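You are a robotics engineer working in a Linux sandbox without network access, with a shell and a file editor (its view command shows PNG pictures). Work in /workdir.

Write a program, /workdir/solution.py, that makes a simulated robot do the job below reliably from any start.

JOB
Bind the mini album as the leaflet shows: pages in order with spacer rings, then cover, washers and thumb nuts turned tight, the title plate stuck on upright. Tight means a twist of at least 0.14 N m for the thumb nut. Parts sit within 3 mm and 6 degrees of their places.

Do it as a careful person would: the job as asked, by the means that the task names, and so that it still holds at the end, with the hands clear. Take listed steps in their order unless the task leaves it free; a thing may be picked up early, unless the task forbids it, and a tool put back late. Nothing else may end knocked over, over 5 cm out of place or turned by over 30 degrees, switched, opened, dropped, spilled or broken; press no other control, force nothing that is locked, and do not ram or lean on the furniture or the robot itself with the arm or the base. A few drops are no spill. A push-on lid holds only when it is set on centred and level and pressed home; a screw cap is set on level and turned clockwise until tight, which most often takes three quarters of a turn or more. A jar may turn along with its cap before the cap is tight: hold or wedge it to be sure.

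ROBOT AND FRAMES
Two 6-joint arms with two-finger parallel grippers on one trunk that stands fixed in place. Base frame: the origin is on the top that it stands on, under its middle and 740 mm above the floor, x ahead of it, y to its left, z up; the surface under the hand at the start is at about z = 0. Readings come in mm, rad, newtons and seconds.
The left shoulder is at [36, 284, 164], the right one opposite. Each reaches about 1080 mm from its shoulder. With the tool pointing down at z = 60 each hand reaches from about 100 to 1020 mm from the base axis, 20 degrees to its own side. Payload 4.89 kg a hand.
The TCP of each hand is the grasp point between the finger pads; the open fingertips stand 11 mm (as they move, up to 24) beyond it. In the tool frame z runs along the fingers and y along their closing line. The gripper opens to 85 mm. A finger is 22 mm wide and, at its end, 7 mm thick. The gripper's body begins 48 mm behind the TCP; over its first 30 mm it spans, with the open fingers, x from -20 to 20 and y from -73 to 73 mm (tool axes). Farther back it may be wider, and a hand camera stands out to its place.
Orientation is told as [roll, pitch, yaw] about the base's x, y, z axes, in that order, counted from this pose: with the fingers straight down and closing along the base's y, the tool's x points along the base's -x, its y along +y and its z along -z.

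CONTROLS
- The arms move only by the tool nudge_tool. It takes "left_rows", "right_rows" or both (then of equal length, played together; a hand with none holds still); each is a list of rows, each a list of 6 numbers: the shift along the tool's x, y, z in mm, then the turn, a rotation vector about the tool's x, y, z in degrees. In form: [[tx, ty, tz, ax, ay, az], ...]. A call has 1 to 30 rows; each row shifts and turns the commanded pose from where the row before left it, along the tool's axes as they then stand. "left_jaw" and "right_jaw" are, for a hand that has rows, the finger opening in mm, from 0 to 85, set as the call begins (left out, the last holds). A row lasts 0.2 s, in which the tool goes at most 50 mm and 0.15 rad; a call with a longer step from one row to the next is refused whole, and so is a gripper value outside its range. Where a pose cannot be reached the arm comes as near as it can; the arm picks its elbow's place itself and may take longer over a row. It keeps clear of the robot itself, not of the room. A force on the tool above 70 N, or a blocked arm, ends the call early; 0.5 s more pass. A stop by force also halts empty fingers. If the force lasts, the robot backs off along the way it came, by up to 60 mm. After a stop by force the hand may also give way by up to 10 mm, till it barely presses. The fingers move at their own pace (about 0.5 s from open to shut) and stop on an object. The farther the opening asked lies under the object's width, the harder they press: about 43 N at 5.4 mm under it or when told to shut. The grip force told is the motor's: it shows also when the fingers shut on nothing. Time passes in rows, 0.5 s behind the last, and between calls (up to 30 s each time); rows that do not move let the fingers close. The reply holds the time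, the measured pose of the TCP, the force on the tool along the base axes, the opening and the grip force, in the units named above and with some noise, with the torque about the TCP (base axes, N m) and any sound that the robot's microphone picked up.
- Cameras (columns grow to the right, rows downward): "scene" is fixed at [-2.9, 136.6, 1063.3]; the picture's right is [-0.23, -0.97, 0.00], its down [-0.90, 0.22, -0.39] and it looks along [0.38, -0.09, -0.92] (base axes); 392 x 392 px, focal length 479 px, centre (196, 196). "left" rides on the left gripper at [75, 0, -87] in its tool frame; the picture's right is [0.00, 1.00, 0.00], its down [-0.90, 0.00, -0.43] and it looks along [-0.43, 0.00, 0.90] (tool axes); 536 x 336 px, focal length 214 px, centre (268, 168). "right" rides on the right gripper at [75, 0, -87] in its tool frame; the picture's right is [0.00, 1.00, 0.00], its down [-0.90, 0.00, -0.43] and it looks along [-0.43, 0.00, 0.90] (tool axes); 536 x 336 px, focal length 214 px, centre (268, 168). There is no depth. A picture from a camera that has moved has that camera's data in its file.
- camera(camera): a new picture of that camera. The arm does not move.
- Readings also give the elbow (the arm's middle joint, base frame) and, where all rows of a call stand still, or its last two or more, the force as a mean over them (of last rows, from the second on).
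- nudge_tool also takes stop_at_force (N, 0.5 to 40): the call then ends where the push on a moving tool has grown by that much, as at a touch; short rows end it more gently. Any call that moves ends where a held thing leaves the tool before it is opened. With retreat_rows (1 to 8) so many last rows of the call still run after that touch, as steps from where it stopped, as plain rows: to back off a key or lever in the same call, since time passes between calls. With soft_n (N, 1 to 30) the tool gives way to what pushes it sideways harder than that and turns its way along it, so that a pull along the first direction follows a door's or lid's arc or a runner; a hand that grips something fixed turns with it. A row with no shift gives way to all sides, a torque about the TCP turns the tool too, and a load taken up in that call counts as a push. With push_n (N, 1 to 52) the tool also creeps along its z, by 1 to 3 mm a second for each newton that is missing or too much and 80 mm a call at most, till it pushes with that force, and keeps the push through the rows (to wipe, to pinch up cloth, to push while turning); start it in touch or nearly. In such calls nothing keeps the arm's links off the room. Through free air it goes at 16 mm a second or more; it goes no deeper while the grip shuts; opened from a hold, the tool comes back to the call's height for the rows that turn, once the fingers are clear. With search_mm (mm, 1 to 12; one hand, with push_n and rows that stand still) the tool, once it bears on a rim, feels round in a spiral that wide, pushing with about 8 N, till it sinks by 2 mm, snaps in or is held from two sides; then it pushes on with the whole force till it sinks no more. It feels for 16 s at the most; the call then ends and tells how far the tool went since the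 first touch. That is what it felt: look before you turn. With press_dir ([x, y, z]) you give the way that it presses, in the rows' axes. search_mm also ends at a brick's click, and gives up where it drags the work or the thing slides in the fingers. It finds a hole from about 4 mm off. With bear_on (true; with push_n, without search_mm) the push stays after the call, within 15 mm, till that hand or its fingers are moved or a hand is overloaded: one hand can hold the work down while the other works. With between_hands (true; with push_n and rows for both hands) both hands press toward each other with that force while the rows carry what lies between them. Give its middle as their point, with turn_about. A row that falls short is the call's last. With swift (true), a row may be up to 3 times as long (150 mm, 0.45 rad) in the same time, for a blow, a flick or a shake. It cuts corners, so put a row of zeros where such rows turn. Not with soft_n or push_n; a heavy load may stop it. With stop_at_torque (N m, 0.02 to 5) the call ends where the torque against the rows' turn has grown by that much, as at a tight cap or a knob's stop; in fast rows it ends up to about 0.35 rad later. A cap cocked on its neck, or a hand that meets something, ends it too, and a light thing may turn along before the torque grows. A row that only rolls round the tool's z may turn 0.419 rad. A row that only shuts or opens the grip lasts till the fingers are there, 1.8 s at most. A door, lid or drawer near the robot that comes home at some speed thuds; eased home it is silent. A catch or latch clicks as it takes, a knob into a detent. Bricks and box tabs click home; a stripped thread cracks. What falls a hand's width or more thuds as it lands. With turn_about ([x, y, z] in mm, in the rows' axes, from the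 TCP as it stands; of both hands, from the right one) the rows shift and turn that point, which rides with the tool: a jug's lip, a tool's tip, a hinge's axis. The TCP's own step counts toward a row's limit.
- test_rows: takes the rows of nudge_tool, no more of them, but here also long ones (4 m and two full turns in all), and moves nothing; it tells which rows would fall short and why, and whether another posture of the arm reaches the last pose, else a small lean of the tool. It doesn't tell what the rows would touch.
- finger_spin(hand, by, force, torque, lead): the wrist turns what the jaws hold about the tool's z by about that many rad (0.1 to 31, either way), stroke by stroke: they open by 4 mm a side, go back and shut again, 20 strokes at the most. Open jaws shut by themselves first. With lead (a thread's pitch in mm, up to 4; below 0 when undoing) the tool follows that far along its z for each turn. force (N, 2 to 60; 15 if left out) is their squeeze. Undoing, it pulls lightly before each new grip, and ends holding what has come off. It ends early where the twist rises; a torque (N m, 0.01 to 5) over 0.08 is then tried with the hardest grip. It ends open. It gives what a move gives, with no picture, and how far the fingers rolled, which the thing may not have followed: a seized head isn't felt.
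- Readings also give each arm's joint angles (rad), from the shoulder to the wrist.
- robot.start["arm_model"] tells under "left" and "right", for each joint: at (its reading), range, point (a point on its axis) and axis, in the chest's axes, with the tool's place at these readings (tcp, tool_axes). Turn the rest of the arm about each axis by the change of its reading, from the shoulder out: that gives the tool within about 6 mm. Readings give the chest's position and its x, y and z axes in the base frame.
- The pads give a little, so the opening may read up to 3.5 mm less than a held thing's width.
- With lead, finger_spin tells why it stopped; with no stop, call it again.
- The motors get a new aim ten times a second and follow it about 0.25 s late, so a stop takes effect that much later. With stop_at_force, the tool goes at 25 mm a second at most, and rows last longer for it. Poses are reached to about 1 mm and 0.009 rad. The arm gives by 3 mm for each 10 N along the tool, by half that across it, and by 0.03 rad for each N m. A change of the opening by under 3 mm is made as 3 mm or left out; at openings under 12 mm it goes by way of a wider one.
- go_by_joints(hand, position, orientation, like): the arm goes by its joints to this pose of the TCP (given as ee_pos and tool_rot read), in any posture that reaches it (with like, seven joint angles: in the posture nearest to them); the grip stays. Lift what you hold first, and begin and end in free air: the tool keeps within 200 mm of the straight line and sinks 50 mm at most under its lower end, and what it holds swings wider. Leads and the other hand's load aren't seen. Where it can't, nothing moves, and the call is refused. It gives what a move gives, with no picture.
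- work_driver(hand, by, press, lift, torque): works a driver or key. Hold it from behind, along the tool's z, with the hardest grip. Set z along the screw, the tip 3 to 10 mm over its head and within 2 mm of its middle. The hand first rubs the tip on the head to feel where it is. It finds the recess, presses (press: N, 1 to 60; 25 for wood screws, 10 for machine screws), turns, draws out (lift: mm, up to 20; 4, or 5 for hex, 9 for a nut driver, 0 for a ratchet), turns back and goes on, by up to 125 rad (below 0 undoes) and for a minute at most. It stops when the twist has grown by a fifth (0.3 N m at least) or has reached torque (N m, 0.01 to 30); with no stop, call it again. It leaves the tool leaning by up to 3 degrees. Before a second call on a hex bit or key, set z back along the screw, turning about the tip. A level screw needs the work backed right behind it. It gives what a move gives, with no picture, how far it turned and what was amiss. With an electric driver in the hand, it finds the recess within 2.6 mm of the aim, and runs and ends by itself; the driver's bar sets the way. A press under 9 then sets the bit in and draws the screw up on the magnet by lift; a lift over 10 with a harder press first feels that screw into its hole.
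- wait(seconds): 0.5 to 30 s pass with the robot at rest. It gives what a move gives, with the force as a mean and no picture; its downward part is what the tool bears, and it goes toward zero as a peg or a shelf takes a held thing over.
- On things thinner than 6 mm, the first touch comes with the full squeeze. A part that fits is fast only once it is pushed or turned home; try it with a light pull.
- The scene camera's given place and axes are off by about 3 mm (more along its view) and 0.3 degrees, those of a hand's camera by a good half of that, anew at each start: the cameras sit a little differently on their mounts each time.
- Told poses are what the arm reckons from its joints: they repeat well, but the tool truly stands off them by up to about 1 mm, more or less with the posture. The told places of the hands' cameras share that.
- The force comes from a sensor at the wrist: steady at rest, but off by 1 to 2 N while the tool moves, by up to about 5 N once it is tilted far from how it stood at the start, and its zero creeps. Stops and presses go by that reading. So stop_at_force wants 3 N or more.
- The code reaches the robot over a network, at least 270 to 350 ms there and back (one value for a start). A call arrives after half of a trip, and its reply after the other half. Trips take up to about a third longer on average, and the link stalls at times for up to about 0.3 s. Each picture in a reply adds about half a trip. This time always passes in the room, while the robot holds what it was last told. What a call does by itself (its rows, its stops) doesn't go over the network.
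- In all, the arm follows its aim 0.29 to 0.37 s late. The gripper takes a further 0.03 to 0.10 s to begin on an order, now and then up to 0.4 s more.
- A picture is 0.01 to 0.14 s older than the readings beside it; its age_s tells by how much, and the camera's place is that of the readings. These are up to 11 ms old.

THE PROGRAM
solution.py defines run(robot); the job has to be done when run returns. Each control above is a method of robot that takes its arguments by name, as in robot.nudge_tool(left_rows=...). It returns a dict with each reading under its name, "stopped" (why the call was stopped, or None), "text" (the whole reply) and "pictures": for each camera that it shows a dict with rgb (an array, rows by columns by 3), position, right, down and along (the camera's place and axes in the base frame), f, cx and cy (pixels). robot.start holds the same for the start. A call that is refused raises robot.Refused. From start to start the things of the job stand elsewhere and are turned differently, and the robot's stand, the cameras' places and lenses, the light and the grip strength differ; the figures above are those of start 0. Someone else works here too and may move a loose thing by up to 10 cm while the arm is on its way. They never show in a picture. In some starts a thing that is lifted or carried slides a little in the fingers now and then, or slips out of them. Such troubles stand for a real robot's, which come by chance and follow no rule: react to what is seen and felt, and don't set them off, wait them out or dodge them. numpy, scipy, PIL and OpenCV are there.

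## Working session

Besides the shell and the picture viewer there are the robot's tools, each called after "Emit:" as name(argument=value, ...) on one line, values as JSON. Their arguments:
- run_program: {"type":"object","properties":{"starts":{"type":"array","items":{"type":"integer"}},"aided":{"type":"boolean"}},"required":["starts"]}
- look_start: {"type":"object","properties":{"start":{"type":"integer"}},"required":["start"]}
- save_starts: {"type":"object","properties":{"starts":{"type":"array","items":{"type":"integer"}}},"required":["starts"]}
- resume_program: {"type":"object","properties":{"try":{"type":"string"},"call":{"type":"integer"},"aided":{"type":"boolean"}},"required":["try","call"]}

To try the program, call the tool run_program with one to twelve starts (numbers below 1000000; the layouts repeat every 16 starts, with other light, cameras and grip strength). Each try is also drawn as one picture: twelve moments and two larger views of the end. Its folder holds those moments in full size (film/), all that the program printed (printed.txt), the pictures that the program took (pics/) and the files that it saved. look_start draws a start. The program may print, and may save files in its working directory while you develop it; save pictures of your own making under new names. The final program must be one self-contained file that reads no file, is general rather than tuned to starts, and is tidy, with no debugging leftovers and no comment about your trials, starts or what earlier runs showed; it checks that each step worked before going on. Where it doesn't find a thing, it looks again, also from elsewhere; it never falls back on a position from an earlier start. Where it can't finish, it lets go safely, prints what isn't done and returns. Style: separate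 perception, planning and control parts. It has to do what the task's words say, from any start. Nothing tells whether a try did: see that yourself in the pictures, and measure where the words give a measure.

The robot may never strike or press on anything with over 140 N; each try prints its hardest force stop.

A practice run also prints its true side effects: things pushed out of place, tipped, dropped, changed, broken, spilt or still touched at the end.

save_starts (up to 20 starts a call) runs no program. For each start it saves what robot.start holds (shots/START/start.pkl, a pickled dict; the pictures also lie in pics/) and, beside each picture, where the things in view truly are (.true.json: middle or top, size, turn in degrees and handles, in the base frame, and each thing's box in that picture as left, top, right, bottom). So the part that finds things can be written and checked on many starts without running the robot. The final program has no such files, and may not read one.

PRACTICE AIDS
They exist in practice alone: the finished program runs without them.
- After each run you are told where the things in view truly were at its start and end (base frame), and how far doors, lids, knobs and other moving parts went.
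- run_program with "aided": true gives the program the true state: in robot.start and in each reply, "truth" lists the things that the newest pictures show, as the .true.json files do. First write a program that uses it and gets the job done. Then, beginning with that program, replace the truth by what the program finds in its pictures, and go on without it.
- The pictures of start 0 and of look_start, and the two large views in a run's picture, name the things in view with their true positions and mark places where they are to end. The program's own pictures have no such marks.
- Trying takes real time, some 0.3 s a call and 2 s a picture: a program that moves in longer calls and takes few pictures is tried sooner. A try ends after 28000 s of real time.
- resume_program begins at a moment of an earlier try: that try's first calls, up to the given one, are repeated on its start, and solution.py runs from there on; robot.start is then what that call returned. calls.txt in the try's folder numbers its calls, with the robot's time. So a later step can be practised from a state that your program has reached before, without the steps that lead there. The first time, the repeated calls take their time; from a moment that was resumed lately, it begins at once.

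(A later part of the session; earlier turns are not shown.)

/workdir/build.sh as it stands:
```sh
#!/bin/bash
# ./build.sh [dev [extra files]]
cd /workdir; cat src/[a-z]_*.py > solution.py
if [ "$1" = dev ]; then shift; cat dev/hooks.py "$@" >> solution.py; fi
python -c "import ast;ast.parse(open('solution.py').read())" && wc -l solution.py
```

Emit:
resume_program(try="028_start15", call=392, aided=true)

```text
start 15: the program ran to its end; ended at 1734 s after 487 calls; force stops 0; side effects: none; picture: runs/038_start15/film.png
truly, at the start (base frame, mm): album page middle [370.0, -170.0, 21.0], turned -90.0 degrees; spacer ring middle [342.0, -32.0, 12.0], turned -31.0 degrees; spacer ring middle [319.0, 331.0, 12.0], turned -145.0 degrees; album page middle [265.0, 340.0, 21.0], turned -90.0 degrees; spacer ring middle [376.0, 173.0, 12.0], turned -121.0 degrees; spacer ring middle [352.0, 238.0, 12.0], turned -139.0 degrees; album page middle [470.0, 340.0, 21.0], turned -90.0 degrees; spacer ring middle [209.0, 210.0, 12.0], turned 51.0 degrees; spacer ring middle [185.0, 276.0, 8.0], turned -161.0 degrees; album page middle [265.0, -170.0, 21.0], turned -90.0 degrees; spacer ring middle [117.0, 181.0, 4.0], turned -28.0 degrees; spacer ring middle [144.0, 7.0, 4.0], turned -129.0 degrees; album front cover middle [471.0, -170.0, 18.0], turned -90.0 degrees; title plate middle [370.0, 340.0, 19.0], turned -90.0 degrees; flower washer middle [460.0, 210.0, 18.0], turned -90.0 degrees; flower washer middle [460.0, -40.0, 18.0], turned -90.0 degrees
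truly, at the end (base frame, mm): album page middle [370.0, 86.0, 17.0], turned -90.0 degrees; album page middle [370.0, 85.0, 28.0], turned -90.0 degrees; album page middle [370.0, 85.0, 39.0], turned -90.0 degrees; album front cover middle [370.0, 86.0, 57.0], turned -90.0 degrees; title plate middle [363.0, 86.0, 62.0], turned -91.0 degrees; flower washer middle [390.0, 43.0, 60.0], turned -91.0 degrees; flower washer middle [390.0, 127.0, 60.0], turned -91.0 degrees; thumb nut middle [390.0, 127.0, 68.0], turned 70.0 degrees; thumb nut middle [390.0, 43.0, 68.0], turned 62.0 degrees; album back cover middle [370.0, 85.0, 40.0], turned -90.0 degrees; album project board middle [355.0, 85.0, 8.0], turned -90.0 degrees; album leaflet middle [616.0, 85.0, 133.0], turned -90.0 degrees
spacer ring on the left post at 47 mm: it has to be laid down and taken anew
spacer ring on the right post at 47 mm: it has to be laid down and taken anew
thumb nut on the right post at 62 mm: it has to be laid down and taken anew
The album is bound.
```

```bash
cd /workdir && grep -n "bear\|>>\|text" runs/038_start15/log.txt | grep -v "torque grew" | cut -c1-170; ./build.sh dev; cat dev/stat.py | head -40
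```

```text
6:[ 696.6] >> spacer ring on the left post at 47 mm: it has to be laid down and taken anew
26:[ 797.2] >> bound: spacer ring on the left post at 47 mm
33:[ 840.4] >> spacer ring on the right post at 47 mm: it has to be laid down and taken anew
55:[ 957.5] >> bound: spacer ring on the right post at 47 mm
70:[1014.0] >> bound: cover at 55 mm
85:[1049.1] >> bound: washer on the left post at 59 mm
100:[1089.0] >> bound: washer on the right post at 59 mm
120:[1297.8] >> bound: thumb nut on the left post at 62 mm
127:[1334.8] >> thumb nut on the right post at 62 mm: it has to be laid down and taken anew
157:[1624.2] >> bound: thumb nut on the right post at 62 mm
172:[1697.6]    bear 24.5 l p[362.8  85.6  88.3] aim[361.74  85.92  78.8 ] yaw 89.7 F[-1.4, 4.0, 24.5] Tz -0.02 w 0.0 g 23.0
174:[1710.8]    bear 27.6 l p[362.1  99.6  88.2] aim[361.92  99.86  78.7 ] yaw 89.6 F[-6.5, 4.5, 27.6] Tz -0.03 w 0.0 g 23.3
176:[1723.7]    bear 27.1 l p[361.5  71.2  88. ] aim[361.55  71.86  78.7 ] yaw 89.8 F[-6.7, 3.6, 27.1] Tz 0.04 w 0.0 g 23.0
182:[1731.3] >> bound: title plate at 59 mm
183:[1734.0] >> The album is bound.
1595 solution.py
import re,sys,glob,numpy as np
np.set_printoptions(suppress=True,precision=2,linewidth=200)
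num=lambda s:np.array([float(x) for x in re.findall(r'-?\d+\.?\d*',s)])
rows=[]
for f in sorted(sum([glob.glob(f'/workdir/runs/{r}*/log.txt') for r in sys.argv[1:]],[])):
    L=open(f).read().split('\n');cur=None
    for l in L:
        if 'again #' in l:
            m=re.search(r'again #\d+ ([a-z ]+) \[([^\]]*)\]',l);ag=num(m[2]);t=re.search(r"\('.{4}', \[([^\]]*)\]",l);agt=num(t[1]) if t else ag*np.nan
        if ' took ' in l:
            m=re.search(r'took ([a-z ]+) shift (\S+) (.) p\[([^\]]*)\].*yaw (\S+).*want \[([^\]]*)\]',l)
            cur=dict(run=f.split('/')[-2],t=l[1:7],kind=m[1].split()[-1],side=m[3],d=num(m[4])-num(m[6]),yaw=float(m[5]),ag=ag,agt=agt,hops=0,wig=0)
        if cur and 'inhand' in l:
            m=re.search(r'inhand #\d+ [a-z ]+\[([^\]]*)\].*\} \S+ \[([^\]]*)\](.*)',l);cur['dev']=num(m[1]);cur['est']=num(m[2]);t=re.search(r"\[([-\d., ]*)\]",m[3][3:]);cur['tr']=num(t[1]) if t and t[1] else cur['est']*np.nan;rows.append(cur)
        if cur and 'touch to' in l and not cur['wig']:
            z=float(re.search(r'touch to (\S+)',l)[1]); p=num(re.search(r'p\[([^\]]*)\]',l)[1])
            cur.setdefault('touch',[]).append((z,p[2]))
        if cur and ' push 2.5' in l: cur['wig']+=1
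        if cur and '>>' in l: cur['end']=l.split('>>')[1][-28:];cur=None
for k in ('ring','page','cover','washer','nut','plate'):
    R=[r for r in rows if r['kind']==k]
    if not R: continue
    lo={'ring':93,'page':94,'cover':83,'washer':89,'nut':94,'plate':99}[k]
    hops=[sum(z>lo for z,_ in r.get('touch',[])) for r in R]
    print(k,len(R),'hops',np.bincount(hops),'wiggles',np.bincount([r['wig'] for r in R]))
    E=np.array([r['est']-r['tr'] for r in R]);D=np.array([r['d'] for r in R]);A=np.array([r['ag']-r['agt'] for r in R]);V=np.array([r['dev'] for r in R])
    print('   est-true',np.nanmean(E,0),np.nanstd(E,0),'took-want',D.mean(0),D.std(0),'look-true',np.nanmean(A,0),np.nanstd(A,0),'dev',V.mean(0),V.std(0))
    if k=='ring':
        ok=[i for i,r in enumerate(R) if abs(r['yaw'])<5 and np.isfinite(E[i]).all() and np.isfinite(A[i]).all()]
        X=np.c_[D[ok][:,[0,2]],A[ok][:,[0,2]],np.ones(len(ok))];c=np.linalg.lstsq(X,V[ok,0],rcond=None)[0];print('   devx ~ took x,z, look x,z',c,np.std(V[ok,0]-X@c),len(ok))
        for r,h in zip(R,hops):
            if h: print('  ',r['run'][4:],r['t'],r['side'],h,'d',r['d'],'dev',r['dev'][:2],'e',r['est']-r['tr'],[round(p-z-3.5,1) for z,p in r['touch'][:4]])
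```

Emit:
run_program(starts=[17,19,21,23,22,25,29,31,16,20,26,27], aided=true)

```text
start 17: the program ran to its end; ended at 1640 s after 823 calls; force stops 0; side effects: al title is still touched; picture: runs/039_start17/film.png
truly, at the start (base frame, mm): album page middle [370.0, -170.0, 21.0], turned -90.0 degrees; spacer ring middle [555.0, 414.0, 4.0], turned -50.0 degrees; spacer ring middle [362.0, 205.0, 12.0], turned 8.0 degrees; album page middle [265.0, 340.0, 21.0], turned -90.0 degrees; spacer ring middle [265.0, 83.0, 12.0], turned 166.0 degrees; spacer ring middle [194.0, -242.0, 12.0], turned -54.0 degrees; album page middle [470.0, 340.0, 21.0], turned -90.0 degrees; spacer ring middle [334.0, -73.0, 12.0], turned -128.0 degrees; spacer ring middle [158.0, -25.0, 4.0], turned -15.0 degrees; album page middle [265.0, -170.0, 21.0], turned -90.0 degrees; spacer ring middle [116.0, 177.0, 4.0], turned 142.0 degrees; spacer ring middle [401.0, -25.0, 12.0], turned 82.0 degrees; album front cover middle [471.0, -170.0, 18.0], turned -90.0 degrees; title plate middle [370.0, 340.0, 19.0], turned -90.0 degrees; flower washer middle [460.0, 210.0, 18.0], turned -90.0 degrees; flower washer middle [460.0, -40.0, 18.0], turned -90.0 degrees
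truly, at the end (base frame, mm): album page middle [370.0, 86.0, 17.0], turned -90.0 degrees; album page middle [370.0, 86.0, 28.0], turned -91.0 degrees; album page middle [370.0, 86.0, 39.0], turned -91.0 degrees; album front cover middle [371.0, 86.0, 57.0], turned -91.0 degrees; title plate middle [340.0, 116.0, 247.0], turned 178.0 degrees; flower washer middle [390.0, 128.0, 60.0], turned -91.0 degrees; flower washer middle [389.0, 44.0, 60.0], turned -95.0 degrees; thumb nut middle [390.0, 44.0, 68.0], turned 43.0 degrees; thumb nut middle [390.0, 128.0, 68.0], turned -9.0 degrees; album back cover middle [370.0, 86.0, 40.0], turned -91.0 degrees; album project board middle [355.0, 86.0, 8.0], turned -90.0 degrees; album leaflet middle [616.0, 85.0, 133.0], turned -90.0 degrees
spacer ring on the left post at 15 mm: it has shifted in the fingers
spacer ring on the right post at 47 mm: it has shifted in the fingers
title plate at 59 mm: it isn't seen on its seat
Stopped: no loose title plate is to be seen
Not done: title plate at 59 mm

start 19: the program ran to its end; ended at 1398 s after 609 calls; force stops 0; side effects: none; picture: runs/039_start19/film.png
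truly, at the start (base frame, mm): album page middle [320.0, -220.0, 21.0], turned -90.0 degrees; album page middle [215.0, 290.0, 21.0], turned -90.0 degrees; album page middle [420.0, 290.0, 21.0], turned -90.0 degrees; album page middle [215.0, -220.0, 21.0], turned -90.0 degrees; album front cover middle [421.0, -220.0, 18.0], turned -90.0 degrees; title plate middle [320.0, 290.0, 19.0], turned -90.0 degrees; flower washer middle [410.0, 160.0, 18.0], turned -90.0 degrees; flower washer middle [410.0, -90.0, 18.0], turned -90.0 degrees; thumb nut middle [443.0, 114.0, 14.0], turned 16.0 degrees; thumb nut middle [148.0, -112.0, 14.0], turned 99.0 degrees; album leaflet middle [566.0, 35.0, 133.0], turned -90.0 degrees; album back cover middle [320.0, 35.0, 40.0], turned -90.0 degrees; album project board middle [305.0, 35.0, 8.0], turned -90.0 degrees; cotton napkin middle [304.0, -438.0, 23.0], its own corners [[310.0, -448.0, 1.0], [264.0, -535.0, 1.0], [329.0, -464.0, 1.0], [351.0, -316.0, 1.0]], 21% lying open
truly, at the end (base frame, mm): album page middle [320.0, 34.0, 17.0], turned -90.0 degrees; album page middle [320.0, 34.0, 28.0], turned -90.0 degrees; album page middle [320.0, 34.0, 39.0], turned -91.0 degrees; album front cover middle [321.0, 34.0, 57.0], turned -91.0 degrees; title plate middle [312.0, 34.0, 62.0], turned -90.0 degrees; flower washer middle [340.0, -8.0, 60.0], turned -92.0 degrees; flower washer middle [340.0, 76.0, 60.0], turned -91.0 degrees; thumb nut middle [340.0, 76.0, 68.0], turned -106.0 degrees; thumb nut middle [340.0, -8.0, 68.0], turned 16.0 degrees; album back cover middle [321.0, 34.0, 40.0], turned -90.0 degrees; album project board middle [305.0, 34.0, 8.0], turned -90.0 degrees; album leaflet middle [566.0, 35.0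, 133.0], turned -90.0 degrees
The album is bound.

start 21: the program ran to its end; ended at 1647 s after 1103 calls; force stops 0; side effects: none; picture: runs/039_start21/film.png
truly, at the start (base frame, mm): album page middle [320.0, -170.0, 21.0], turned -90.0 degrees; spacer ring middle [157.0, -136.0, 12.0], turned -83.0 degrees; spacer ring middle [132.0, 219.0, 8.0], turned 158.0 degrees; album page middle [215.0, 340.0, 21.0], turned -90.0 degrees; spacer ring middle [267.0, 297.0, 12.0], turned -49.0 degrees; album page middle [420.0, 340.0, 21.0], turned -90.0 degrees; spacer ring middle [147.0, 98.0, 12.0], turned -32.0 degrees; spacer ring middle [295.0, 219.0, 12.0], turned 102.0 degrees; album page middle [215.0, -170.0, 21.0], turned -90.0 degrees; spacer ring middle [259.0, 184.0, 12.0], turned 178.0 degrees; spacer ring middle [183.0, -72.0, 12.0], turned -43.0 degrees; album front cover middle [421.0, -170.0, 18.0], turned -90.0 degrees; title plate middle [320.0, 340.0, 19.0], turned -90.0 degrees; flower washer middle [410.0, 210.0, 18.0], turned -90.0 degrees; flower washer middle [410.0, -40.0, 18.0], turned -90.0 degrees; thumb nut middle [420.0, 145.0, 14.0], turned -90.0 degrees
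truly, at the end (base frame, mm): album page middle [319.0, 85.0, 17.0], turned -90.0 degrees; album page middle [320.0, 85.0, 28.0], turned -90.0 degrees; album page middle [320.0, 85.0, 39.0], turned -90.0 degrees; album page middle [320.0, 86.0, 50.0], turned -90.0 degrees; album front cover middle [320.0, 86.0, 57.0], turned -90.0 degrees; title plate middle [313.0, 85.0, 62.0], turned -91.0 degrees; flower washer middle [339.0, 43.0, 60.0], turned -91.0 degrees; flower washer middle [339.0, 127.0, 60.0], turned -90.0 degrees; thumb nut middle [340.0, 43.0, 68.0], turned 151.0 degrees; thumb nut middle [339.0, 127.0, 68.0], turned 166.0 degrees; album back cover middle [320.0, 85.0, 40.0], turned -90.0 degrees; album project board middle [305.0, 85.0, 8.0], turned -90.0 degrees; album leaflet middle [566.0, 85.0, 133.0], turned -90.0 degrees
spacer ring on the left post at 36 mm: it has to be laid down and taken anew
spacer ring on the right post at 47 mm: it has to be laid down and taken anew
title plate at 59 mm: it wasn't felt under the fingertips
The album is bound.

start 23: the program ran to its end; ended at 1356 s after 552 calls; force stops 0; side effects: none; picture: runs/039_start23/film.png
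truly, at the start (base frame, mm): album page middle [370.0, -270.0, 21.0], turned -90.0 degrees; spacer ring middle [280.0, -105.0, 12.0], turned 92.0 degrees; spacer ring middle [198.0, -89.0, 12.0], turned -112.0 degrees; album page middle [265.0, 240.0, 21.0], turned -90.0 degrees; spacer ring middle [414.0, 250.0, 12.0], turned 118.0 degrees; spacer ring middle [282.0, -13.0, 12.0], turned 85.0 degrees; album page middle [470.0, 240.0, 21.0], turned -90.0 degrees; spacer ring middle [426.0, 340.0, 4.0], turned -175.0 degrees; spacer ring middle [289.0, -66.0, 12.0], turned -109.0 degrees; album page middle [265.0, -270.0, 21.0], turned -90.0 degrees; spacer ring middle [327.0, 339.0, 4.0], turned 91.0 degrees; spacer ring middle [341.0, 84.0, 12.0], turned 81.0 degrees; album front cover middle [471.0, -270.0, 18.0], turned -90.0 degrees; title plate middle [370.0, 240.0, 19.0], turned -90.0 degrees; flower washer middle [460.0, 110.0, 18.0], turned -90.0 degrees; flower washer middle [460.0, -140.0, 18.0], turned -90.0 degrees
truly, at the end (base frame, mm): album page middle [369.0, -14.0, 17.0], turned -90.0 degrees; album page middle [370.0, -14.0, 28.0], turned -91.0 degrees; album page middle [370.0, -14.0, 39.0], turned -91.0 degrees; album page middle [369.0, -14.0, 50.0], turned -91.0 degrees; album front cover middle [370.0, -14.0, 57.0], turned -91.0 degrees; title plate middle [363.0, -14.0, 62.0], turned -91.0 degrees; flower washer middle [390.0, 27.0, 60.0], turned -91.0 degrees; flower washer middle [389.0, -57.0, 60.0], turned -92.0 degrees; thumb nut middle [389.0, -57.0, 68.0], turned 111.0 degrees; thumb nut middle [390.0, 27.0, 68.0], turned 179.0 degrees; album back cover middle [370.0, -14.0, 40.0], turned -91.0 degrees; album project board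 middle [355.0, -15.0, 8.0], turned -90.0 degrees; album leaflet middle [616.0, -15.0, 133.0], turned -90.0 degrees
The album is bound.

start 22: the program ran to its end; ended at 1344 s after 601 calls; force stops 0; side effects: none; picture: runs/039_start22/film.png
truly, at the start (base frame, mm): album page middle [370.0, -220.0, 21.0], turned -90.0 degrees; album page middle [265.0, 290.0, 21.0], turned -90.0 degrees; album page middle [470.0, 290.0, 21.0], turned -90.0 degrees; spacer ring middle [424.0, -37.0, 12.0], turned 150.0 degrees; spacer ring middle [393.0, 121.0, 12.0], turned 162.0 degrees; album page middle [265.0, -220.0, 21.0], turned -90.0 degrees; spacer ring middle [338.0, 209.0, 12.0], turned -175.0 degrees; album front cover middle [471.0, -220.0, 18.0], turned -90.0 degrees; title plate middle [370.0, 290.0, 19.0], turned -90.0 degrees; flower washer middle [460.0, 160.0, 18.0], turned -90.0 degrees; flower washer middle [460.0, -90.0, 18.0], turned -90.0 degrees; thumb nut middle [470.0, 95.0, 14.0], turned -90.0 degrees; thumb nut middle [147.0, -65.0, 6.0], turned 15.0 degrees; album leaflet middle [616.0, 35.0, 133.0], turned -90.0 degrees; cotton napkin middle [354.0, -438.0, 23.0], its own corners [[360.0, -448.0, 1.0], [314.0, -535.0, 1.0], [379.0, -464.0, 1.0], [401.0, -316.0, 1.0]], 21% lying open; album back cover middle [370.0, 35.0, 40.0], turned -90.0 degrees
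truly, at the end (base frame, mm): album page middle [370.0, 35.0, 17.0], turned -90.0 degrees; album page middle [370.0, 35.0, 28.0], turned -90.0 degrees; album page middle [370.0, 35.0, 39.0], turned -90.0 degrees; album front cover middle [370.0, 35.0, 57.0], turned -90.0 degrees; title plate middle [363.0, 34.0, 62.0], turned -90.0 degrees; flower washer middle [390.0, 77.0, 60.0], turned -91.0 degrees; flower washer middle [390.0, -7.0, 60.0], turned -91.0 degrees; thumb nut middle [390.0, 77.0, 68.0], turned 143.0 degrees; thumb nut middle [390.0, -7.0, 68.0], turned -114.0 degrees; album back cover middle [370.0, 35.0, 40.0], turned -90.0 degrees; album project board middle [355.0, 35.0, 8.0], turned -90.0 degrees; album leaflet middle [616.0, 35.0, 133.0], turned -90.0 degrees
spacer ring on the right post at 47 mm: it has to be laid down and taken anew
The album is bound.

start 25: the program ran to its end; ended at 1546 s after 702 calls; force stops 0; side effects: none; picture: runs/039_start25/film.png
truly, at the start (base frame, mm): album page middle [320.0, -220.0, 21.0], turned -90.0 degrees; album page middle [215.0, 290.0, 21.0], turned -90.0 degrees; spacer ring middle [202.0, 202.0, 12.0], turned -124.0 degrees; spacer ring middle [172.0, 35.0, 12.0], turned -47.0 degrees; album page middle [420.0, 290.0, 21.0], turned -90.0 degrees; album page middle [215.0, -220.0, 21.0], turned -90.0 degrees; spacer ring middle [523.0, 330.0, 4.0], turned -119.0 degrees; spacer ring middle [294.0, 237.0, 12.0], turned 36.0 degrees; album front cover middle [421.0, -220.0, 18.0], turned -90.0 degrees; title plate middle [320.0, 290.0, 19.0], turned -90.0 degrees; flower washer middle [410.0, 160.0, 18.0], turned -90.0 degrees; flower washer middle [410.0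, -90.0, 18.0], turned -90.0 degrees; thumb nut middle [420.0, 95.0, 14.0], turned -90.0 degrees; thumb nut middle [500.0, -223.0, 6.0], turned -163.0 degrees; album leaflet middle [566.0, 35.0, 133.0], turned -90.0 degrees; album back cover middle [320.0, 35.0, 40.0], turned -90.0 degrees
truly, at the end (base frame, mm): album page middle [320.0, 35.0, 17.0], turned -90.0 degrees; album page middle [320.0, 35.0, 28.0], turned -90.0 degrees; album page middle [320.0, 35.0, 39.0], turned -91.0 degrees; album page middle [320.0, 35.0, 50.0], turned -91.0 degrees; album front cover middle [320.0, 35.0, 57.0], turned -90.0 degrees; title plate middle [313.0, 36.0, 62.0], turned -90.0 degrees; flower washer middle [340.0, 77.0, 60.0], turned -91.0 degrees; flower washer middle [340.0, -7.0, 60.0], turned -90.0 degrees; thumb nut middle [340.0, 77.0, 68.0], turned 163.0 degrees; thumb nut middle [340.0, -7.0, 68.0], turned 64.0 degrees; album back cover middle [320.0, 35.0, 40.0], turned -90.0 degrees; album project board middle [305.0, 35.0, 8.0], turned -90.0 degrees; album leaflet middle [566.0, 35.0, 133.0], turned -90.0 degrees
spacer ring on the right post at 47 mm: it has to be laid down and taken anew
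thumb nut on the right post at 62 mm: it has to be laid down and taken anew
The album is bound.

start 29: the program ran to its end; ended at 1557 s after 893 calls; force stops 0; side effects: none; picture: runs/039_start29/film.png
truly, at the start (base frame, mm): album page middle [370.0, -270.0, 21.0], turned -90.0 degrees; spacer ring middle [257.0, 153.0, 12.0], turned 63.0 degrees; album page middle [265.0, 240.0, 21.0], turned -90.0 degrees; spacer ring middle [205.0, 198.0, 12.0], turned -176.0 degrees; spacer ring middle [139.0, 52.0, 4.0], turned 50.0 degrees; album page middle [470.0, 240.0, 21.0], turned -90.0 degrees; spacer ring middle [322.0, 308.0, 12.0], turned -13.0 degrees; album page middle [265.0, -270.0, 21.0], turned -90.0 degrees; album front cover middle [471.0, -270.0, 18.0], turned -90.0 degrees; title plate middle [370.0, 240.0, 19.0], turned -90.0 degrees; flower washer middle [460.0, 110.0, 18.0], turned -90.0 degrees; flower washer middle [460.0, -140.0, 18.0], turned -90.0 degrees; thumb nut middle [429.0, 153.0, 14.0], turned 67.0 degrees; thumb nut middle [544.0, 228.0, 6.0], turned -174.0 degrees; album leaflet middle [616.0, -15.0, 133.0], turned -90.0 degrees; cotton napkin middle [354.0, -488.0, 23.0], its own corners [[360.0, -498.0, 1.0], [314.0, -584.0, 1.0], [379.0, -514.0, 1.0], [401.0, -366.0, 1.0]], 21% lying open
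truly, at the end (base frame, mm): album page middle [371.0, -15.0, 17.0], turned -90.0 degrees; album page middle [371.0, -16.0, 28.0], turned -90.0 degrees; album page middle [371.0, -16.0, 39.0], turned -90.0 degrees; album page middle [370.0, -15.0, 50.0], turned -90.0 degrees; album front cover middle [371.0, -15.0, 57.0], turned -91.0 degrees; title plate middle [370.0, 240.0, 19.0], turned -90.0 degrees; flower washer middle [390.0, -58.0, 60.0], turned -90.0 degrees; flower washer middle [391.0, 26.0, 60.0], turned -91.0 degrees; thumb nut middle [390.0, 26.0, 68.0], turned -48.0 degrees; thumb nut middle [426.0, 168.0, 19.0], turned -86.0 degrees; album back cover middle [371.0, -16.0, 40.0], turned -90.0 degrees; album project board middle [355.0, -15.0, 8.0], turned -90.0 degrees; album leaflet middle [616.0, -15.0, 133.0], turned -90.0 degrees
spacer ring on the right post at 36 mm: it isn't where it was seen
thumb nut on the right post at 62 mm: it has to be laid down and taken anew
thumb nut on the right post at 62 mm: the left arm stopped: stopped in row 10 (left hand): the held thing left the tool; the commanded pose is now the measured one
thumb nut on the right post at 62 mm: it isn't where it was seen
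thumb nut on the right post at 62 mm: it isn't where it was seen
Stopped: no loose thumb nut is to be seen
Not done: thumb nut on the right post at 62 mm; title plate at 59 mm

start 31: the program ran to its end; ended at 1574 s after 829 calls; force stops 0; side effects: none; picture: runs/039_start31/film.png
truly, at the start (base frame, mm): album page middle [370.0, -170.0, 21.0], turned -90.0 degrees; spacer ring middle [342.0, -32.0, 12.0], turned -31.0 degrees; spacer ring middle [319.0, 331.0, 12.0], turned -145.0 degrees; album page middle [265.0, 340.0, 21.0], turned -90.0 degrees; spacer ring middle [376.0, 173.0, 12.0], turned -121.0 degrees; spacer ring middle [352.0, 238.0, 12.0], turned -140.0 degrees; album page middle [470.0, 340.0, 21.0], turned -90.0 degrees; spacer ring middle [209.0, 210.0, 12.0], turned 51.0 degrees; album page middle [265.0, -170.0, 21.0], turned -90.0 degrees; spacer ring middle [117.0, 181.0, 4.0], turned -28.0 degrees; spacer ring middle [144.0, 7.0, 4.0], turned -129.0 degrees; album front cover middle [471.0, -170.0, 18.0], turned -90.0 degrees; title plate middle [370.0, 340.0, 19.0], turned -90.0 degrees; flower washer middle [460.0, 210.0, 18.0], turned -90.0 degrees; flower washer middle [460.0, -40.0, 18.0], turned -90.0 degrees; thumb nut middle [425.0, 162.0, 14.0], turned -178.0 degrees
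truly, at the end (base frame, mm): album page middle [369.0, 85.0, 17.0], turned -89.0 degrees; album page middle [369.0, 85.0, 28.0], turned -90.0 degrees; album page middle [369.0, 85.0, 39.0], turned -90.0 degrees; album front cover middle [370.0, 85.0, 57.0], turned -90.0 degrees; title plate middle [361.0, 85.0, 62.0], turned -90.0 degrees; flower washer middle [389.0, 43.0, 60.0], turned -92.0 degrees; flower washer middle [389.0, 127.0, 60.0], turned -89.0 degrees; thumb nut middle [389.0, 127.0, 68.0], turned 72.0 degrees; thumb nut middle [389.0, 43.0, 68.0], turned 60.0 degrees; album back cover middle [370.0, 85.0, 40.0], turned -90.0 degrees; album project board middle [355.0, 85.0, 8.0], turned -90.0 degrees; album leaflet middle [616.0, 85.0, 133.0], turned -90.0 degrees
spacer ring on the left post at 47 mm: it has to be laid down and taken anew
spacer ring on the right post at 47 mm: it has to be laid down and taken anew
thumb nut on the right post at 62 mm: it has to be laid down and taken anew
The album is bound.

start 16: the program ran to its end; ended at 861 s after 531 calls; force stops 0; side effects: none; picture: runs/039_start16/film.png
truly, at the start (base frame, mm): album page middle [370.0, -170.0, 21.0], turned -90.0 degrees; spacer ring middle [471.0, 23.0, 12.0], turned -134.0 degrees; spacer ring middle [281.0, 208.0, 12.0], turned 68.0 degrees; album page middle [265.0, 340.0, 21.0], turned -90.0 degrees; spacer ring middle [175.0, -5.0, 4.0], turned -117.0 degrees; spacer ring middle [135.0, 12.0, 4.0], turned -107.0 degrees; album page middle [470.0, 340.0, 21.0], turned -90.0 degrees; spacer ring middle [388.0, 233.0, 12.0], turned 178.0 degrees; spacer ring middle [340.0, -26.0, 12.0], turned -156.0 degrees; album page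 middle [265.0, -170.0, 21.0], turned -90.0 degrees; spacer ring middle [575.0, 354.0, 4.0], turned -108.0 degrees; spacer ring middle [200.0, -140.0, 12.0], turned -157.0 degrees; album front cover middle [471.0, -170.0, 18.0], turned -90.0 degrees; title plate middle [370.0, 340.0, 19.0], turned -90.0 degrees; flower washer middle [460.0, 210.0, 18.0], turned -90.0 degrees; flower washer middle [460.0, -40.0, 18.0], turned -90.0 degrees
truly, at the end (base frame, mm): album page middle [371.0, 85.0, 17.0], turned -90.0 degrees; album page middle [371.0, 86.0, 28.0], turned -90.0 degrees; album page middle [371.0, 85.0, 39.0], turned -90.0 degrees; album page middle [371.0, 85.0, 50.0], turned -90.0 degrees; album front cover middle [371.0, 85.0, 61.0], turned -90.0 degrees; title plate middle [370.0, 340.0, 19.0], turned -90.0 degrees; flower washer middle [460.0, 210.0, 18.0], turned -90.0 degrees; flower washer middle [460.0, -40.0, 18.0], turned -90.0 degrees; thumb nut middle [470.0, 145.0, 14.0], turned -90.0 degrees; thumb nut middle [347.0, 235.0, 14.0], turned -70.0 degrees; album back cover middle [371.0, 85.0, 40.0], turned -90.0 degrees; album project board middle [355.0, 85.0, 8.0], turned -90.0 degrees; album leaflet middle [616.0, 85.0, 133.0], turned -90.0 degrees
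cover at 55 mm: it isn't seen on its seat
Stopped: no loose cover is to be seen
Not done: cover at 55 mm; washer on the left post at 59 mm; washer on the right post at 59 mm; thumb nut on the left post at 62 mm; thumb nut on the right post at 62 mm; title plate at 59 mm

start 20: the program ran to its end; ended at 1310 s after 549 calls; force stops 0; side effects: none; picture: runs/039_start20/film.png
truly, at the start (base frame, mm): album page middle [370.0, -270.0, 21.0], turned -90.0 degrees; spacer ring middle [414.0, 169.0, 12.0], turned 121.0 degrees; spacer ring middle [234.0, 34.0, 12.0], turned -148.0 degrees; album page middle [265.0, 240.0, 21.0], turned -90.0 degrees; spacer ring middle [229.0, -180.0, 12.0], turned -154.0 degrees; spacer ring middle [307.0, -47.0, 12.0], turned 133.0 degrees; album page middle [470.0, 240.0, 21.0], turned -90.0 degrees; spacer ring middle [385.0, 91.0, 12.0], turned 97.0 degrees; spacer ring middle [224.0, 144.0, 12.0], turned 93.0 degrees; album page middle [265.0, -270.0, 21.0], turned -90.0 degrees; spacer ring middle [158.0, 101.0, 4.0], turned -82.0 degrees; spacer ring middle [249.0, -11.0, 12.0], turned 27.0 degrees; album front cover middle [471.0, -270.0, 18.0], turned -90.0 degrees; title plate middle [370.0, 240.0, 19.0], turned -90.0 degrees; flower washer middle [460.0, 110.0, 18.0], turned -90.0 degrees; flower washer middle [460.0, -140.0, 18.0], turned -90.0 degrees
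truly, at the end (base frame, mm): album page middle [370.0, -15.0, 17.0], turned -90.0 degrees; album page middle [370.0, -15.0, 28.0], turned -90.0 degrees; album page middle [370.0, -15.0, 39.0], turned -90.0 degrees; album page middle [370.0, -15.0, 50.0], turned -90.0 degrees; album front cover middle [370.0, -15.0, 57.0], turned -91.0 degrees; title plate middle [363.0, -15.0, 62.0], turned -91.0 degrees; flower washer middle [389.0, -58.0, 60.0], turned -90.0 degrees; flower washer middle [390.0, 26.0, 60.0], turned -90.0 degrees; thumb nut middle [389.0, -57.0, 68.0], turned 159.0 degrees; thumb nut middle [390.0, 27.0, 68.0], turned 142.0 degrees; album back cover middle [370.0, -15.0, 40.0], turned -90.0 degrees; album project board middle [355.0, -15.0, 8.0], turned -90.0 degrees; album leaflet middle [616.0, -15.0, 133.0], turned -90.0 degrees
title plate at 59 mm: it wasn't felt under the fingertips
The album is bound.

start 26: the program ran to its end; ended at 1260 s after 666 calls; force stops 0; side effects: none; picture: runs/039_start26/film.png
truly, at the start (base frame, mm): album page middle [370.0, -170.0, 21.0], turned -90.0 degrees; spacer ring middle [175.0, -15.0, 4.0], turned -7.0 degrees; spacer ring middle [200.0, 131.0, 12.0], turned 75.0 degrees; album page middle [265.0, 340.0, 21.0], turned -90.0 degrees; spacer ring middle [390.0, -80.0, 12.0], turned 72.0 degrees; spacer ring middle [274.0, 31.0, 12.0], turned -16.0 degrees; album page middle [470.0, 340.0, 21.0], turned -90.0 degrees; spacer ring middle [368.0, 262.0, 12.0], turned -67.0 degrees; spacer ring middle [106.0, -219.0, 4.0], turned -130.0 degrees; album page middle [265.0, -170.0, 21.0], turned -90.0 degrees; spacer ring middle [210.0, 79.0, 12.0], turned 86.0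 degrees; spacer ring middle [233.0, 119.0, 12.0], turned 168.0 degrees; album front cover middle [471.0, -170.0, 18.0], turned -90.0 degrees; title plate middle [370.0, 340.0, 19.0], turned -90.0 degrees; flower washer middle [460.0, 210.0, 18.0], turned -90.0 degrees; flower washer middle [460.0, -40.0, 18.0], turned -90.0 degrees
truly, at the end (base frame, mm): album page middle [370.0, 86.0, 17.0], turned -90.0 degrees; album page middle [370.0, 86.0, 28.0], turned -90.0 degrees; album page middle [370.0, 86.0, 39.0], turned -90.0 degrees; album front cover middle [370.0, 86.0, 57.0], turned -90.0 degrees; title plate middle [370.0, 340.0, 19.0], turned -90.0 degrees; flower washer middle [390.0, 43.0, 60.0], turned -91.0 degrees; flower washer middle [390.0, 128.0, 60.0], turned -91.0 degrees; thumb nut middle [389.0, 127.0, 68.0], turned 161.0 degrees; thumb nut middle [390.0, 43.0, 68.0], turned 36.0 degrees; album back cover middle [370.0, 85.0, 40.0], turned -90.0 degrees; album project board middle [355.0, 85.0, 8.0], turned -90.0 degrees; album leaflet middle [616.0, 85.0, 133.0], turned -90.0 degrees
title plate at 59 mm: the left arm stopped: it fell short
The album is bound.

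start 27: the program ran to its end; ended at 1345 s after 653 calls; force stops 0; side effects: none; picture: runs/039_start27/film.png
truly, at the start (base frame, mm): album page middle [320.0, -220.0, 21.0], turned -90.0 degrees; spacer ring middle [146.0, 193.0, 12.0], turned -17.0 degrees; spacer ring middle [317.0, -62.0, 12.0], turned -75.0 degrees; album page middle [215.0, 290.0, 21.0], turned -90.0 degrees; spacer ring middle [236.0, 192.0, 12.0], turned 95.0 degrees; spacer ring middle [337.0, -108.0, 12.0], turned -15.0 degrees; album page middle [420.0, 290.0, 21.0], turned -90.0 degrees; spacer ring middle [298.0, 202.0, 12.0], turned -96.0 degrees; spacer ring middle [492.0, -221.0, 4.0], turned -17.0 degrees; album page middle [215.0, -220.0, 21.0], turned -90.0 degrees; spacer ring middle [153.0, -57.0, 12.0], turned 118.0 degrees; spacer ring middle [346.0, 124.0, 12.0], turned 26.0 degrees; album front cover middle [421.0, -220.0, 18.0], turned -90.0 degrees; title plate middle [320.0, 290.0, 19.0], turned -90.0 degrees; flower washer middle [410.0, 160.0, 18.0], turned -90.0 degrees; flower washer middle [410.0, -90.0, 18.0], turned -90.0 degrees
truly, at the end (base frame, mm): album page middle [320.0, 34.0, 17.0], turned -90.0 degrees; album page middle [320.0, 34.0, 28.0], turned -90.0 degrees; album page middle [320.0, 34.0, 39.0], turned -90.0 degrees; album page middle [320.0, 35.0, 50.0], turned -91.0 degrees; album front cover middle [320.0, 34.0, 57.0], turned -91.0 degrees; title plate middle [313.0, 35.0, 62.0], turned -91.0 degrees; flower washer middle [340.0, -8.0, 60.0], turned -90.0 degrees; flower washer middle [340.0, 76.0, 60.0], turned -91.0 degrees; thumb nut middle [340.0, 76.0, 68.0], turned 147.0 degrees; thumb nut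 middle [340.0, -8.0, 68.0], turned -43.0 degrees; album back cover middle [320.0, 34.0, 40.0], turned -90.0 degrees; album project board middle [305.0, 34.0, 8.0], turned -90.0 degrees; album leaflet middle [566.0, 35.0, 133.0], turned -90.0 degrees
spacer ring on the right post at 47 mm: it has to be laid down and taken anew
The album is bound.
```

```bash
cd /workdir && for s in 17 26 21 20; do echo "--- $s"; awk '/== bind call .* title plate/{f=1} f' runs/039_start$s/log.txt | cut -c1-210 | head -19; done
```

```text
--- 17
[1453.2] == bind call 691 title plate at 59 mm
[1457.2] shift 144 [-0.33  1.22  0.07]
[1457.2]    again #144 title plate [369.82 340.89  19.65] yaw 0.0 tilt 0 {'label': 1.0} seen 1.0 moved [-0.52  0.82  0.25] [('late', [370.0, 341.0, 19.0], -90.0, 0)]
[1459.3] shift 145 [-0.43  0.8   0.15]
[1459.3]    again #145 title plate [369.91 340.9   19.32] yaw -0.1 tilt 0 {'label': 1.0} seen 2.0 moved [ 0.09  0.01 -0.33] [('late', [370.0, 341.0, 19.0], -90.0, 0)]
[1467.3]    took title plate shift 0 l p[369.  340.9  41.5] aim[369.69 340.9   42.02] yaw 90.3 F[1.0, 0.4, 0.1] Tz 0.02 w 21.6 g 0.9 want [369.91 340.9   42.02]
[1470.1] shift 146 [-0.59  0.96 -0.04]
[1470.1]    inhand #146 title plate [-0.84  0.13 -0.  ] -0.10 {'label': 1.0} 0.59 [362.85  86.27  99.86] [('late', [363.0, 86.0, 99.0], -91.0, 0)]
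[1484.5]    touch to 85.8 l p[362.6  86.6  88.3] aim[362.33  86.75  88.3 ] yaw 89.3 F[0.9, 0.2, 0.6] Tz 0.01 w 0.0 g 24.2
[1491.5]    bear 24.1 l p[363.3  86.3  87.8] aim[362.33  86.75  78.3 ] yaw 89.3 F[-3.2, 2.6, 24.1] Tz 0.01 w 0.0 g 24.0
[1497.6]    touch to 85.8 l p[362.7 100.6  88.7] aim[362.57 100.79  88.7 ] yaw 89.3 F[0.9, 0.3, 0.7] Tz 0.02 w 0.0 g 23.9
[1504.6]    bear 26.8 l p[363.  100.6  88. ] aim[362.57 100.79  78.7 ] yaw 89.3 F[-4.9, 4.3, 26.8] Tz -0.03 w 0.0 g 23.9
[1510.4]    touch to 85.8 l p[362.9  72.4  88.8] aim[362.12  72.65  88.8 ] yaw 89.3 F[0.9, 0.7, 0.0] Tz 0.0 w 0.0 g 24.1
[1517.4]    bear 25.3 l p[362.8  72.2  88. ] aim[362.12  72.65  78.8 ] yaw 89.3 F[-1.9, 4.2, 25.3] Tz 0.0 w 0.0 g 24.1
[1524.8]    seated #148 cover [370.9   86.6   57.06] yaw -1.1 tilt 0 {'frame': 1.0, 'outline': 0.89} seen 2.0 off [-0.02 -0.03  0.01] [('page', [370.0, 86.0, 50.0], -91.0, 0), ('over', [371.0, 86.0, 57.0], -91.
[1524.8]    seated #148 cover [370.89  86.6   57.06] yaw -1.1 tilt 0 {'frame': 1.0, 'outline': 0.89} seen 2.0 off [-0.02 -0.03  0.01] [('page', [370.0, 86.0, 50.0], -91.0, 0), ('over', [371.0, 86.0, 57.0], -91.
[1524.8]    seated #148 title plate [362.98  86.72  60.07] yaw -0.7 tilt 0 {'label': 0.73} seen 2.0 off [ 0.58 -0.04 -1.73] [('over', [371.0, 86.0, 57.0], -91.0, 0)]
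[1524.8]    seated #148 cover [370.89  86.6   57.06] yaw -1.1 tilt 0 {'frame': 1.0, 'outline': 0.89} seen 2.0 off [-0.    0.    0.01] [('page', [370.0, 86.0, 50.0], -91.0, 0), ('over', [371.0, 86.0, 57.0], -91.
[1524.8]    seated #148 cover [370.89  86.6   57.06] yaw -1.1 tilt 0 {'frame': 1.0, 'outline': 0.89} seen 2.0 off [-0.    0.    0.01] [('page', [370.0, 86.0, 50.0], -91.0, 0), ('over', [371.0, 86.0, 57.0], -91.
--- 26
[1247.1] == bind call 658 title plate at 59 mm
[1250.5] >> title plate at 59 mm: the left arm stopped: it fell short
[1250.5] == recover call 660 title plate at 59 mm
[1257.7]    seated #117 cover [370.17  85.35  56.31] yaw -0.4 tilt 0 {'frame': 1.0, 'outline': 0.9} seen 2.0 off [ 0.16  0.32 -0.74] [('page', [370.0, 86.0, 50.0], -90.0, 0), ('over', [370.0, 86.0, 57.0], -90.0
[1257.7]    seated #117 cover [370.18  85.35  56.31] yaw -0.4 tilt 0 {'frame': 1.0, 'outline': 0.9} seen 2.0 off [ 0.16  0.32 -0.74] [('page', [370.0, 86.0, 50.0], -90.0, 0), ('over', [370.0, 86.0, 57.0], -90.0
[1257.7]    seated #117 title plate [360.47  84.32  61.98] yaw 0.0 tilt 0 {'label': 0.63} seen 2.0 off [-1.21 -1.08  0.18] []
[1257.7]    seated #117 cover [370.17  85.35  56.31] yaw -0.4 tilt 0 {'frame': 1.0, 'outline': 0.9} seen 2.0 off [-0.    0.   -0.74] [('page', [370.0, 86.0, 50.0], -90.0, 0), ('over', [370.0, 86.0, 57.0], -90.0
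[1257.7]    seated #117 cover [370.18  85.35  56.31] yaw -0.4 tilt 0 {'frame': 1.0, 'outline': 0.9} seen 2.0 off [ 0.   -0.   -0.74] [('page', [370.0, 86.0, 50.0], -90.0, 0), ('over', [370.0, 86.0, 57.0], -90.0
[1257.7] >> bound: title plate at 59 mm
[1260.2] >> The album is bound.
[1260.2] end, cpu 21.319586867
--- 21
[1599.4] == bind call 1077 title plate at 59 mm
[1603.0]    again #150 title plate [320.26 340.34  17.98] yaw -0.0 tilt 0 {'label': 1.0} seen 1.0 moved [ 0.4  -0.02  0.33] [('late', [320.0, 340.0, 19.0], -90.0, 0)]
[1605.0]    again #151 title plate [320.22 340.24  18.4 ] yaw 0.1 tilt 0 {'label': 1.0} seen 2.0 moved [-0.04 -0.1   0.42] [('late', [320.0, 340.0, 19.0], -90.0, 0)]
[1612.6]    took title plate shift 0 l p[319.9 340.5  40.8] aim[320.08 340.23  41.1 ] yaw 90.2 F[-0.1, -1.1, -0.3] Tz 0.03 w 21.6 g 0.2 want [320.22 340.24  41.1 ]
[1615.3]    inhand #152 title plate [-0.29 -0.08  0.  ] -0.10 {'label': 1.0} 0.59 [311.44  85.87  99.06] [('late', [311.0, 86.0, 100.0], -91.0, 0)]
[1628.7]    touch to 85.3 l p[311.2  85.5  88.3] aim[311.67  85.5   88.3 ] yaw 89.8 F[-0.1, -1.4, 0.6] Tz 0.02 w 0.0 g 20.5
[1635.6]    bear 12.5 l p[311.8  85.1  87.4] aim[311.67  85.5   78.3 ] yaw 89.8 F[0.5, -0.9, 12.5] Tz 0.0 w 0.0 g 20.9
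[1637.0] >> title plate at 59 mm: it wasn't felt under the fingertips
[1637.0] == recover call 1097 title plate at 59 mm
[1644.4]    seated #154 cover [320.58  85.51  56.28] yaw -0.2 tilt 0 {'frame': 0.74, 'outline': 0.89} seen 2.0 off [ 0.35  0.04 -0.77] [('page', [320.0, 86.0, 50.0], -90.0, 0), ('over', [320.0, 86.0, 57.0], -90
[1644.4]    seated #154 cover [320.58  85.51  56.28] yaw -0.2 tilt 0 {'frame': 0.74, 'outline': 0.89} seen 2.0 off [ 0.35  0.04 -0.77] [('page', [320.0, 86.0, 50.0], -90.0, 0), ('over', [320.0, 86.0, 57.0], -90
[1644.4]    seated #154 title plate [312.89  85.24  62.98] yaw -0.7 tilt 0 {'label': 0.88} seen 2.0 off [ 0.8  -0.3   1.18] [('late', [313.0, 85.0, 62.0], -91.0, 0)]
[1644.4]    seated #154 cover [320.58  85.51  56.28] yaw -0.2 tilt 0 {'frame': 0.74, 'outline': 0.89} seen 2.0 off [ 0.    0.   -0.77] [('page', [320.0, 86.0, 50.0], -90.0, 0), ('over', [320.0, 86.0, 57.0], -90
[1644.4]    seated #154 cover [320.58  85.51  56.28] yaw -0.2 tilt 0 {'frame': 0.74, 'outline': 0.89} seen 2.0 off [ 0.    0.   -0.77] [('page', [320.0, 86.0, 50.0], -90.0, 0), ('over', [320.0, 86.0, 57.0], -90
[1644.4] >> bound: title plate at 59 mm
[1646.9] >> The album is bound.
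[1646.9] end, cpu 37.172763579
--- 20
[1258.7] == bind call 523 title plate at 59 mm
[1262.8]    again #103 title plate [369.58 239.09  18.7 ] yaw 0.2 tilt 0 {'label': 1.0} seen 1.0 moved [ 0.37 -0.42  0.17] [('late', [370.0, 240.0, 19.0], -90.0, 0)]
[1264.9]    again #104 title plate [369.58 239.11  19.45] yaw 0.2 tilt 0 {'label': 1.0} seen 2.0 moved [0.   0.02 0.75] [('late', [370.0, 240.0, 19.0], -90.0, 0)]
[1273.2]    took title plate shift 0 l p[369.1 239.1  42. ] aim[369.44 239.19  42.15] yaw 90.1 F[-0.5, -0.2, -0.1] Tz 0.02 w 21.6 g 0.6 want [369.58 239.11  42.15]
[1276.0]    inhand #105 title plate [-0.17 -0.03  0.  ] -0.10 {'label': 1.0} 0.62 [362.04 -15.26  99.63] [('late', [362.0, -15.0, 99.0], -91.0, 0)]
[1290.7]    touch to 86.1 l p[362.1 -15.5  88.7] aim[361.78 -15.18  88.7 ] yaw 89.2 F[0.1, -0.2, 0.3] Tz 0.01 w 0.0 g 16.4
[1297.7]    bear 14.6 l p[362.6 -16.   88.2] aim[361.78 -15.18  78.7 ] yaw 89.2 F[1.1, -1.0, 14.6] Tz 0.01 w 0.0 g 17.3
[1299.1] >> title plate at 59 mm: it wasn't felt under the fingertips
[1299.1] == recover call 543 title plate at 59 mm
[1306.9]    seated #107 cover [369.89 -15.1   57.4 ] yaw -0.6 tilt 0 {'frame': 0.68, 'outline': 0.9} seen 2.0 off [-0.23  0.14  0.35] [('page', [370.0, -15.0, 50.0], -90.0, 0), ('over', [370.0, -15.0, 57.0], -9
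[1306.9]    seated #107 cover [369.89 -15.1   57.4 ] yaw -0.6 tilt 0 {'frame': 0.68, 'outline': 0.9} seen 2.0 off [-0.23  0.14  0.35] [('page', [370.0, -15.0, 50.0], -90.0, 0), ('over', [370.0, -15.0, 57.0], -9
[1306.9]    seated #107 title plate [362.89 -15.87  62.22] yaw -1.0 tilt 0 {'label': 1.0} seen 2.0 off [ 1.5  -0.86  0.42] [('over', [370.0, -15.0, 57.0], -91.0, 0), ('late', [363.0, -15.0, 62.0], -91.0, 0)]
[1306.9]    seated #107 cover [369.89 -15.1   57.4 ] yaw -0.6 tilt 0 {'frame': 0.67, 'outline': 0.9} seen 2.0 off [-0.   -0.    0.35] [('page', [370.0, -15.0, 50.0], -90.0, 0), ('over', [370.0, -15.0, 57.0], -9
[1306.9]    seated #107 cover [369.89 -15.1   57.4 ] yaw -0.6 tilt 0 {'frame': 0.68, 'outline': 0.9} seen 2.0 off [ 0.   -0.    0.35] [('page', [370.0, -15.0, 50.0], -90.0, 0), ('over', [370.0, -15.0, 57.0], -9
[1306.9] >> bound: title plate at 59 mm
[1309.5] >> The album is bound.
[1309.5] end, cpu 18.616015564
```

```bash
cd /workdir && cat dev/show.py; awk '$1>=696 && $1<=722' runs/039_start17/full.txt | cut -c1-200; python dev/show.py 039_start17 146 147 148 149 150 151
```

```text
exec(open('/workdir/dev/lib.py').read())
V=load(sys.argv[1]);ims=[]
for n in sys.argv[2:]:
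    v=V[int(n)];im=v.rgb[...,::-1].copy();cv2.putText(im,f"{n} {v.tag} {v.d['t']}",(4,14),0,0.5,(255,255,255),1);ims.append(im)
mont(ims,2 if len(ims)<5 else 3,'/workdir/view/show.png',1.0 if len(ims)>4 else 1.3)
697 1461.2 nudge_ l 2 {} [368.8, 340.9, 56.2] [0.0, -0.002, 1.576] [0.6, 0.4, -0.3] 31.3 0.0 []
698 1463.8 nudge_ l 8 {'stop_at_force': 5} [369.0, 340.9, 41.5] [0.0, -0.002, 1.576] [1.2, 0.6, -0.2] 31.3 0.0 []
699 1465.5 nudge_ l 3 {'left_jaw': 26.0} [369.0, 340.9, 41.5] [-0.001, -0.002, 1.576] [1.2, 0.4, -0.1] 26.3 0.1 []
700 1467.3 nudge_ l 3 {'left_jaw': 21.2} [369.0, 340.9, 41.5] [-0.001, -0.002, 1.576] [1.0, 0.4, 0.1] 21.6 0.9 []
701 1470.1 nudge_ l 9 {} [362.4, 86.4, 122.0] [0.002, 0.0, 1.559] [0.6, 0.9, -0.2] 21.6 0.9 []
703 1472.1 nudge_ l 2 {} [361.9, 85.7, 87.7] [0.002, 0.002, 1.559] [0.5, 0.6, -0.5] 21.6 0.9 []
704 1474.7 nudge_ l 8 {'stop_at_force': 3.0} [361.8, 85.5, 83.2] [0.002, 0.002, 1.559] [0.7, 0.8, 0.5] 21.6 0.4 []
705 1476.5 nudge_ l 3 {'left_jaw': 30.0} [361.8, 85.7, 82.3] [0.002, 0.002, 1.559] [0.9, 0.4, -0.1] 30.2 0.0 []
706 1477.8 nudge_ l 2 {} [361.9, 85.5, 108.0] [0.002, 0.002, 1.559] [0.6, 1.0, -0.3] 30.2 0.0 []
707 1479.6 nudge_ l 3 {'left_jaw': 0.0} [362.0, 85.6, 107.9] [0.002, 0.002, 1.559] [0.6, 0.9, 0.0] 0.0 27.6 []
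708 1481.1 nudge_ l 2 {} [362.0, 86.7, 93.6] [0.002, 0.002, 1.559] [0.5, 0.6, -0.1] 0.0 27.3 []
709 1484.5 nudge_ l 14 {'stop_at_force': 3.0} [362.6, 86.6, 88.3] [0.002, 0.002, 1.559] [0.9, 0.2, 0.6] 0.0 24.2 ['stopped in row 12 (left hand): the force on the tool changed by as muc']
710 1491.5 nudge_ l 30 {} [363.3, 86.3, 87.8] [-0.002, 0.004, 1.558] [-3.2, 2.6, 24.1] 0.0 24.0 []
711 1492.9 nudge_ l 2 {} [362.2, 87.1, 93.2] [0.002, 0.002, 1.559] [1.0, 0.4, -0.7] 0.0 27.2 []
712 1494.3 nudge_ l 2 {} [362.4, 100.9, 94.0] [0.002, 0.002, 1.559] [1.2, -0.2, 0.0] 0.0 27.9 []
713 1497.6 nudge_ l 14 {'stop_at_force': 3.0} [362.7, 100.6, 88.7] [0.002, 0.002, 1.559] [0.9, 0.3, 0.7] 0.0 23.9 ['stopped in row 12 (left hand): the force on the tool changed by as muc']
714 1504.6 nudge_ l 30 {} [363.0, 100.6, 88.0] [0.0, 0.005, 1.558] [-4.9, 4.3, 26.8] 0.0 23.9 []
715 1505.9 nudge_ l 2 {} [362.2, 100.6, 93.0] [0.002, 0.002, 1.559] [1.3, 0.0, 0.1] 0.0 23.8 []
716 1507.3 nudge_ l 2 {} [361.7, 72.2, 93.4] [0.001, 0.002, 1.56] [0.8, 0.6, -0.9] 0.0 23.6 []
717 1510.4 nudge_ l 14 {'stop_at_force': 3.0} [362.9, 72.4, 88.8] [0.001, 0.001, 1.558] [0.9, 0.7, 0.0] 0.0 24.1 ['stopped in row 11 (left hand): the force on the tool changed by as muc']
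718 1517.4 nudge_ l 30 {} [362.8, 72.2, 88.0] [-0.004, 0.005, 1.559] [-1.9, 4.2, 25.3] 0.0 24.1 []
719 1518.7 nudge_ l 2 {} [361.8, 73.2, 93.0] [0.001, 0.001, 1.559] [1.0, 0.7, -0.5] 0.0 24.2 []
720 1522.7 nudge_ l 15 {'left_jaw': 70.0} [420.4, 57.9, 134.5] [0.002, 0.0, -0.014] [1.6, 0.4, -0.8] 69.8 0.1 []
722 1524.8 nudge_ l 3 {'left_jaw': 70.0} [420.8, 113.5, 135.5] [0.0, 0.0, -0.012] [0.9, 0.3, -0.2] 69.8 0.1 []
```

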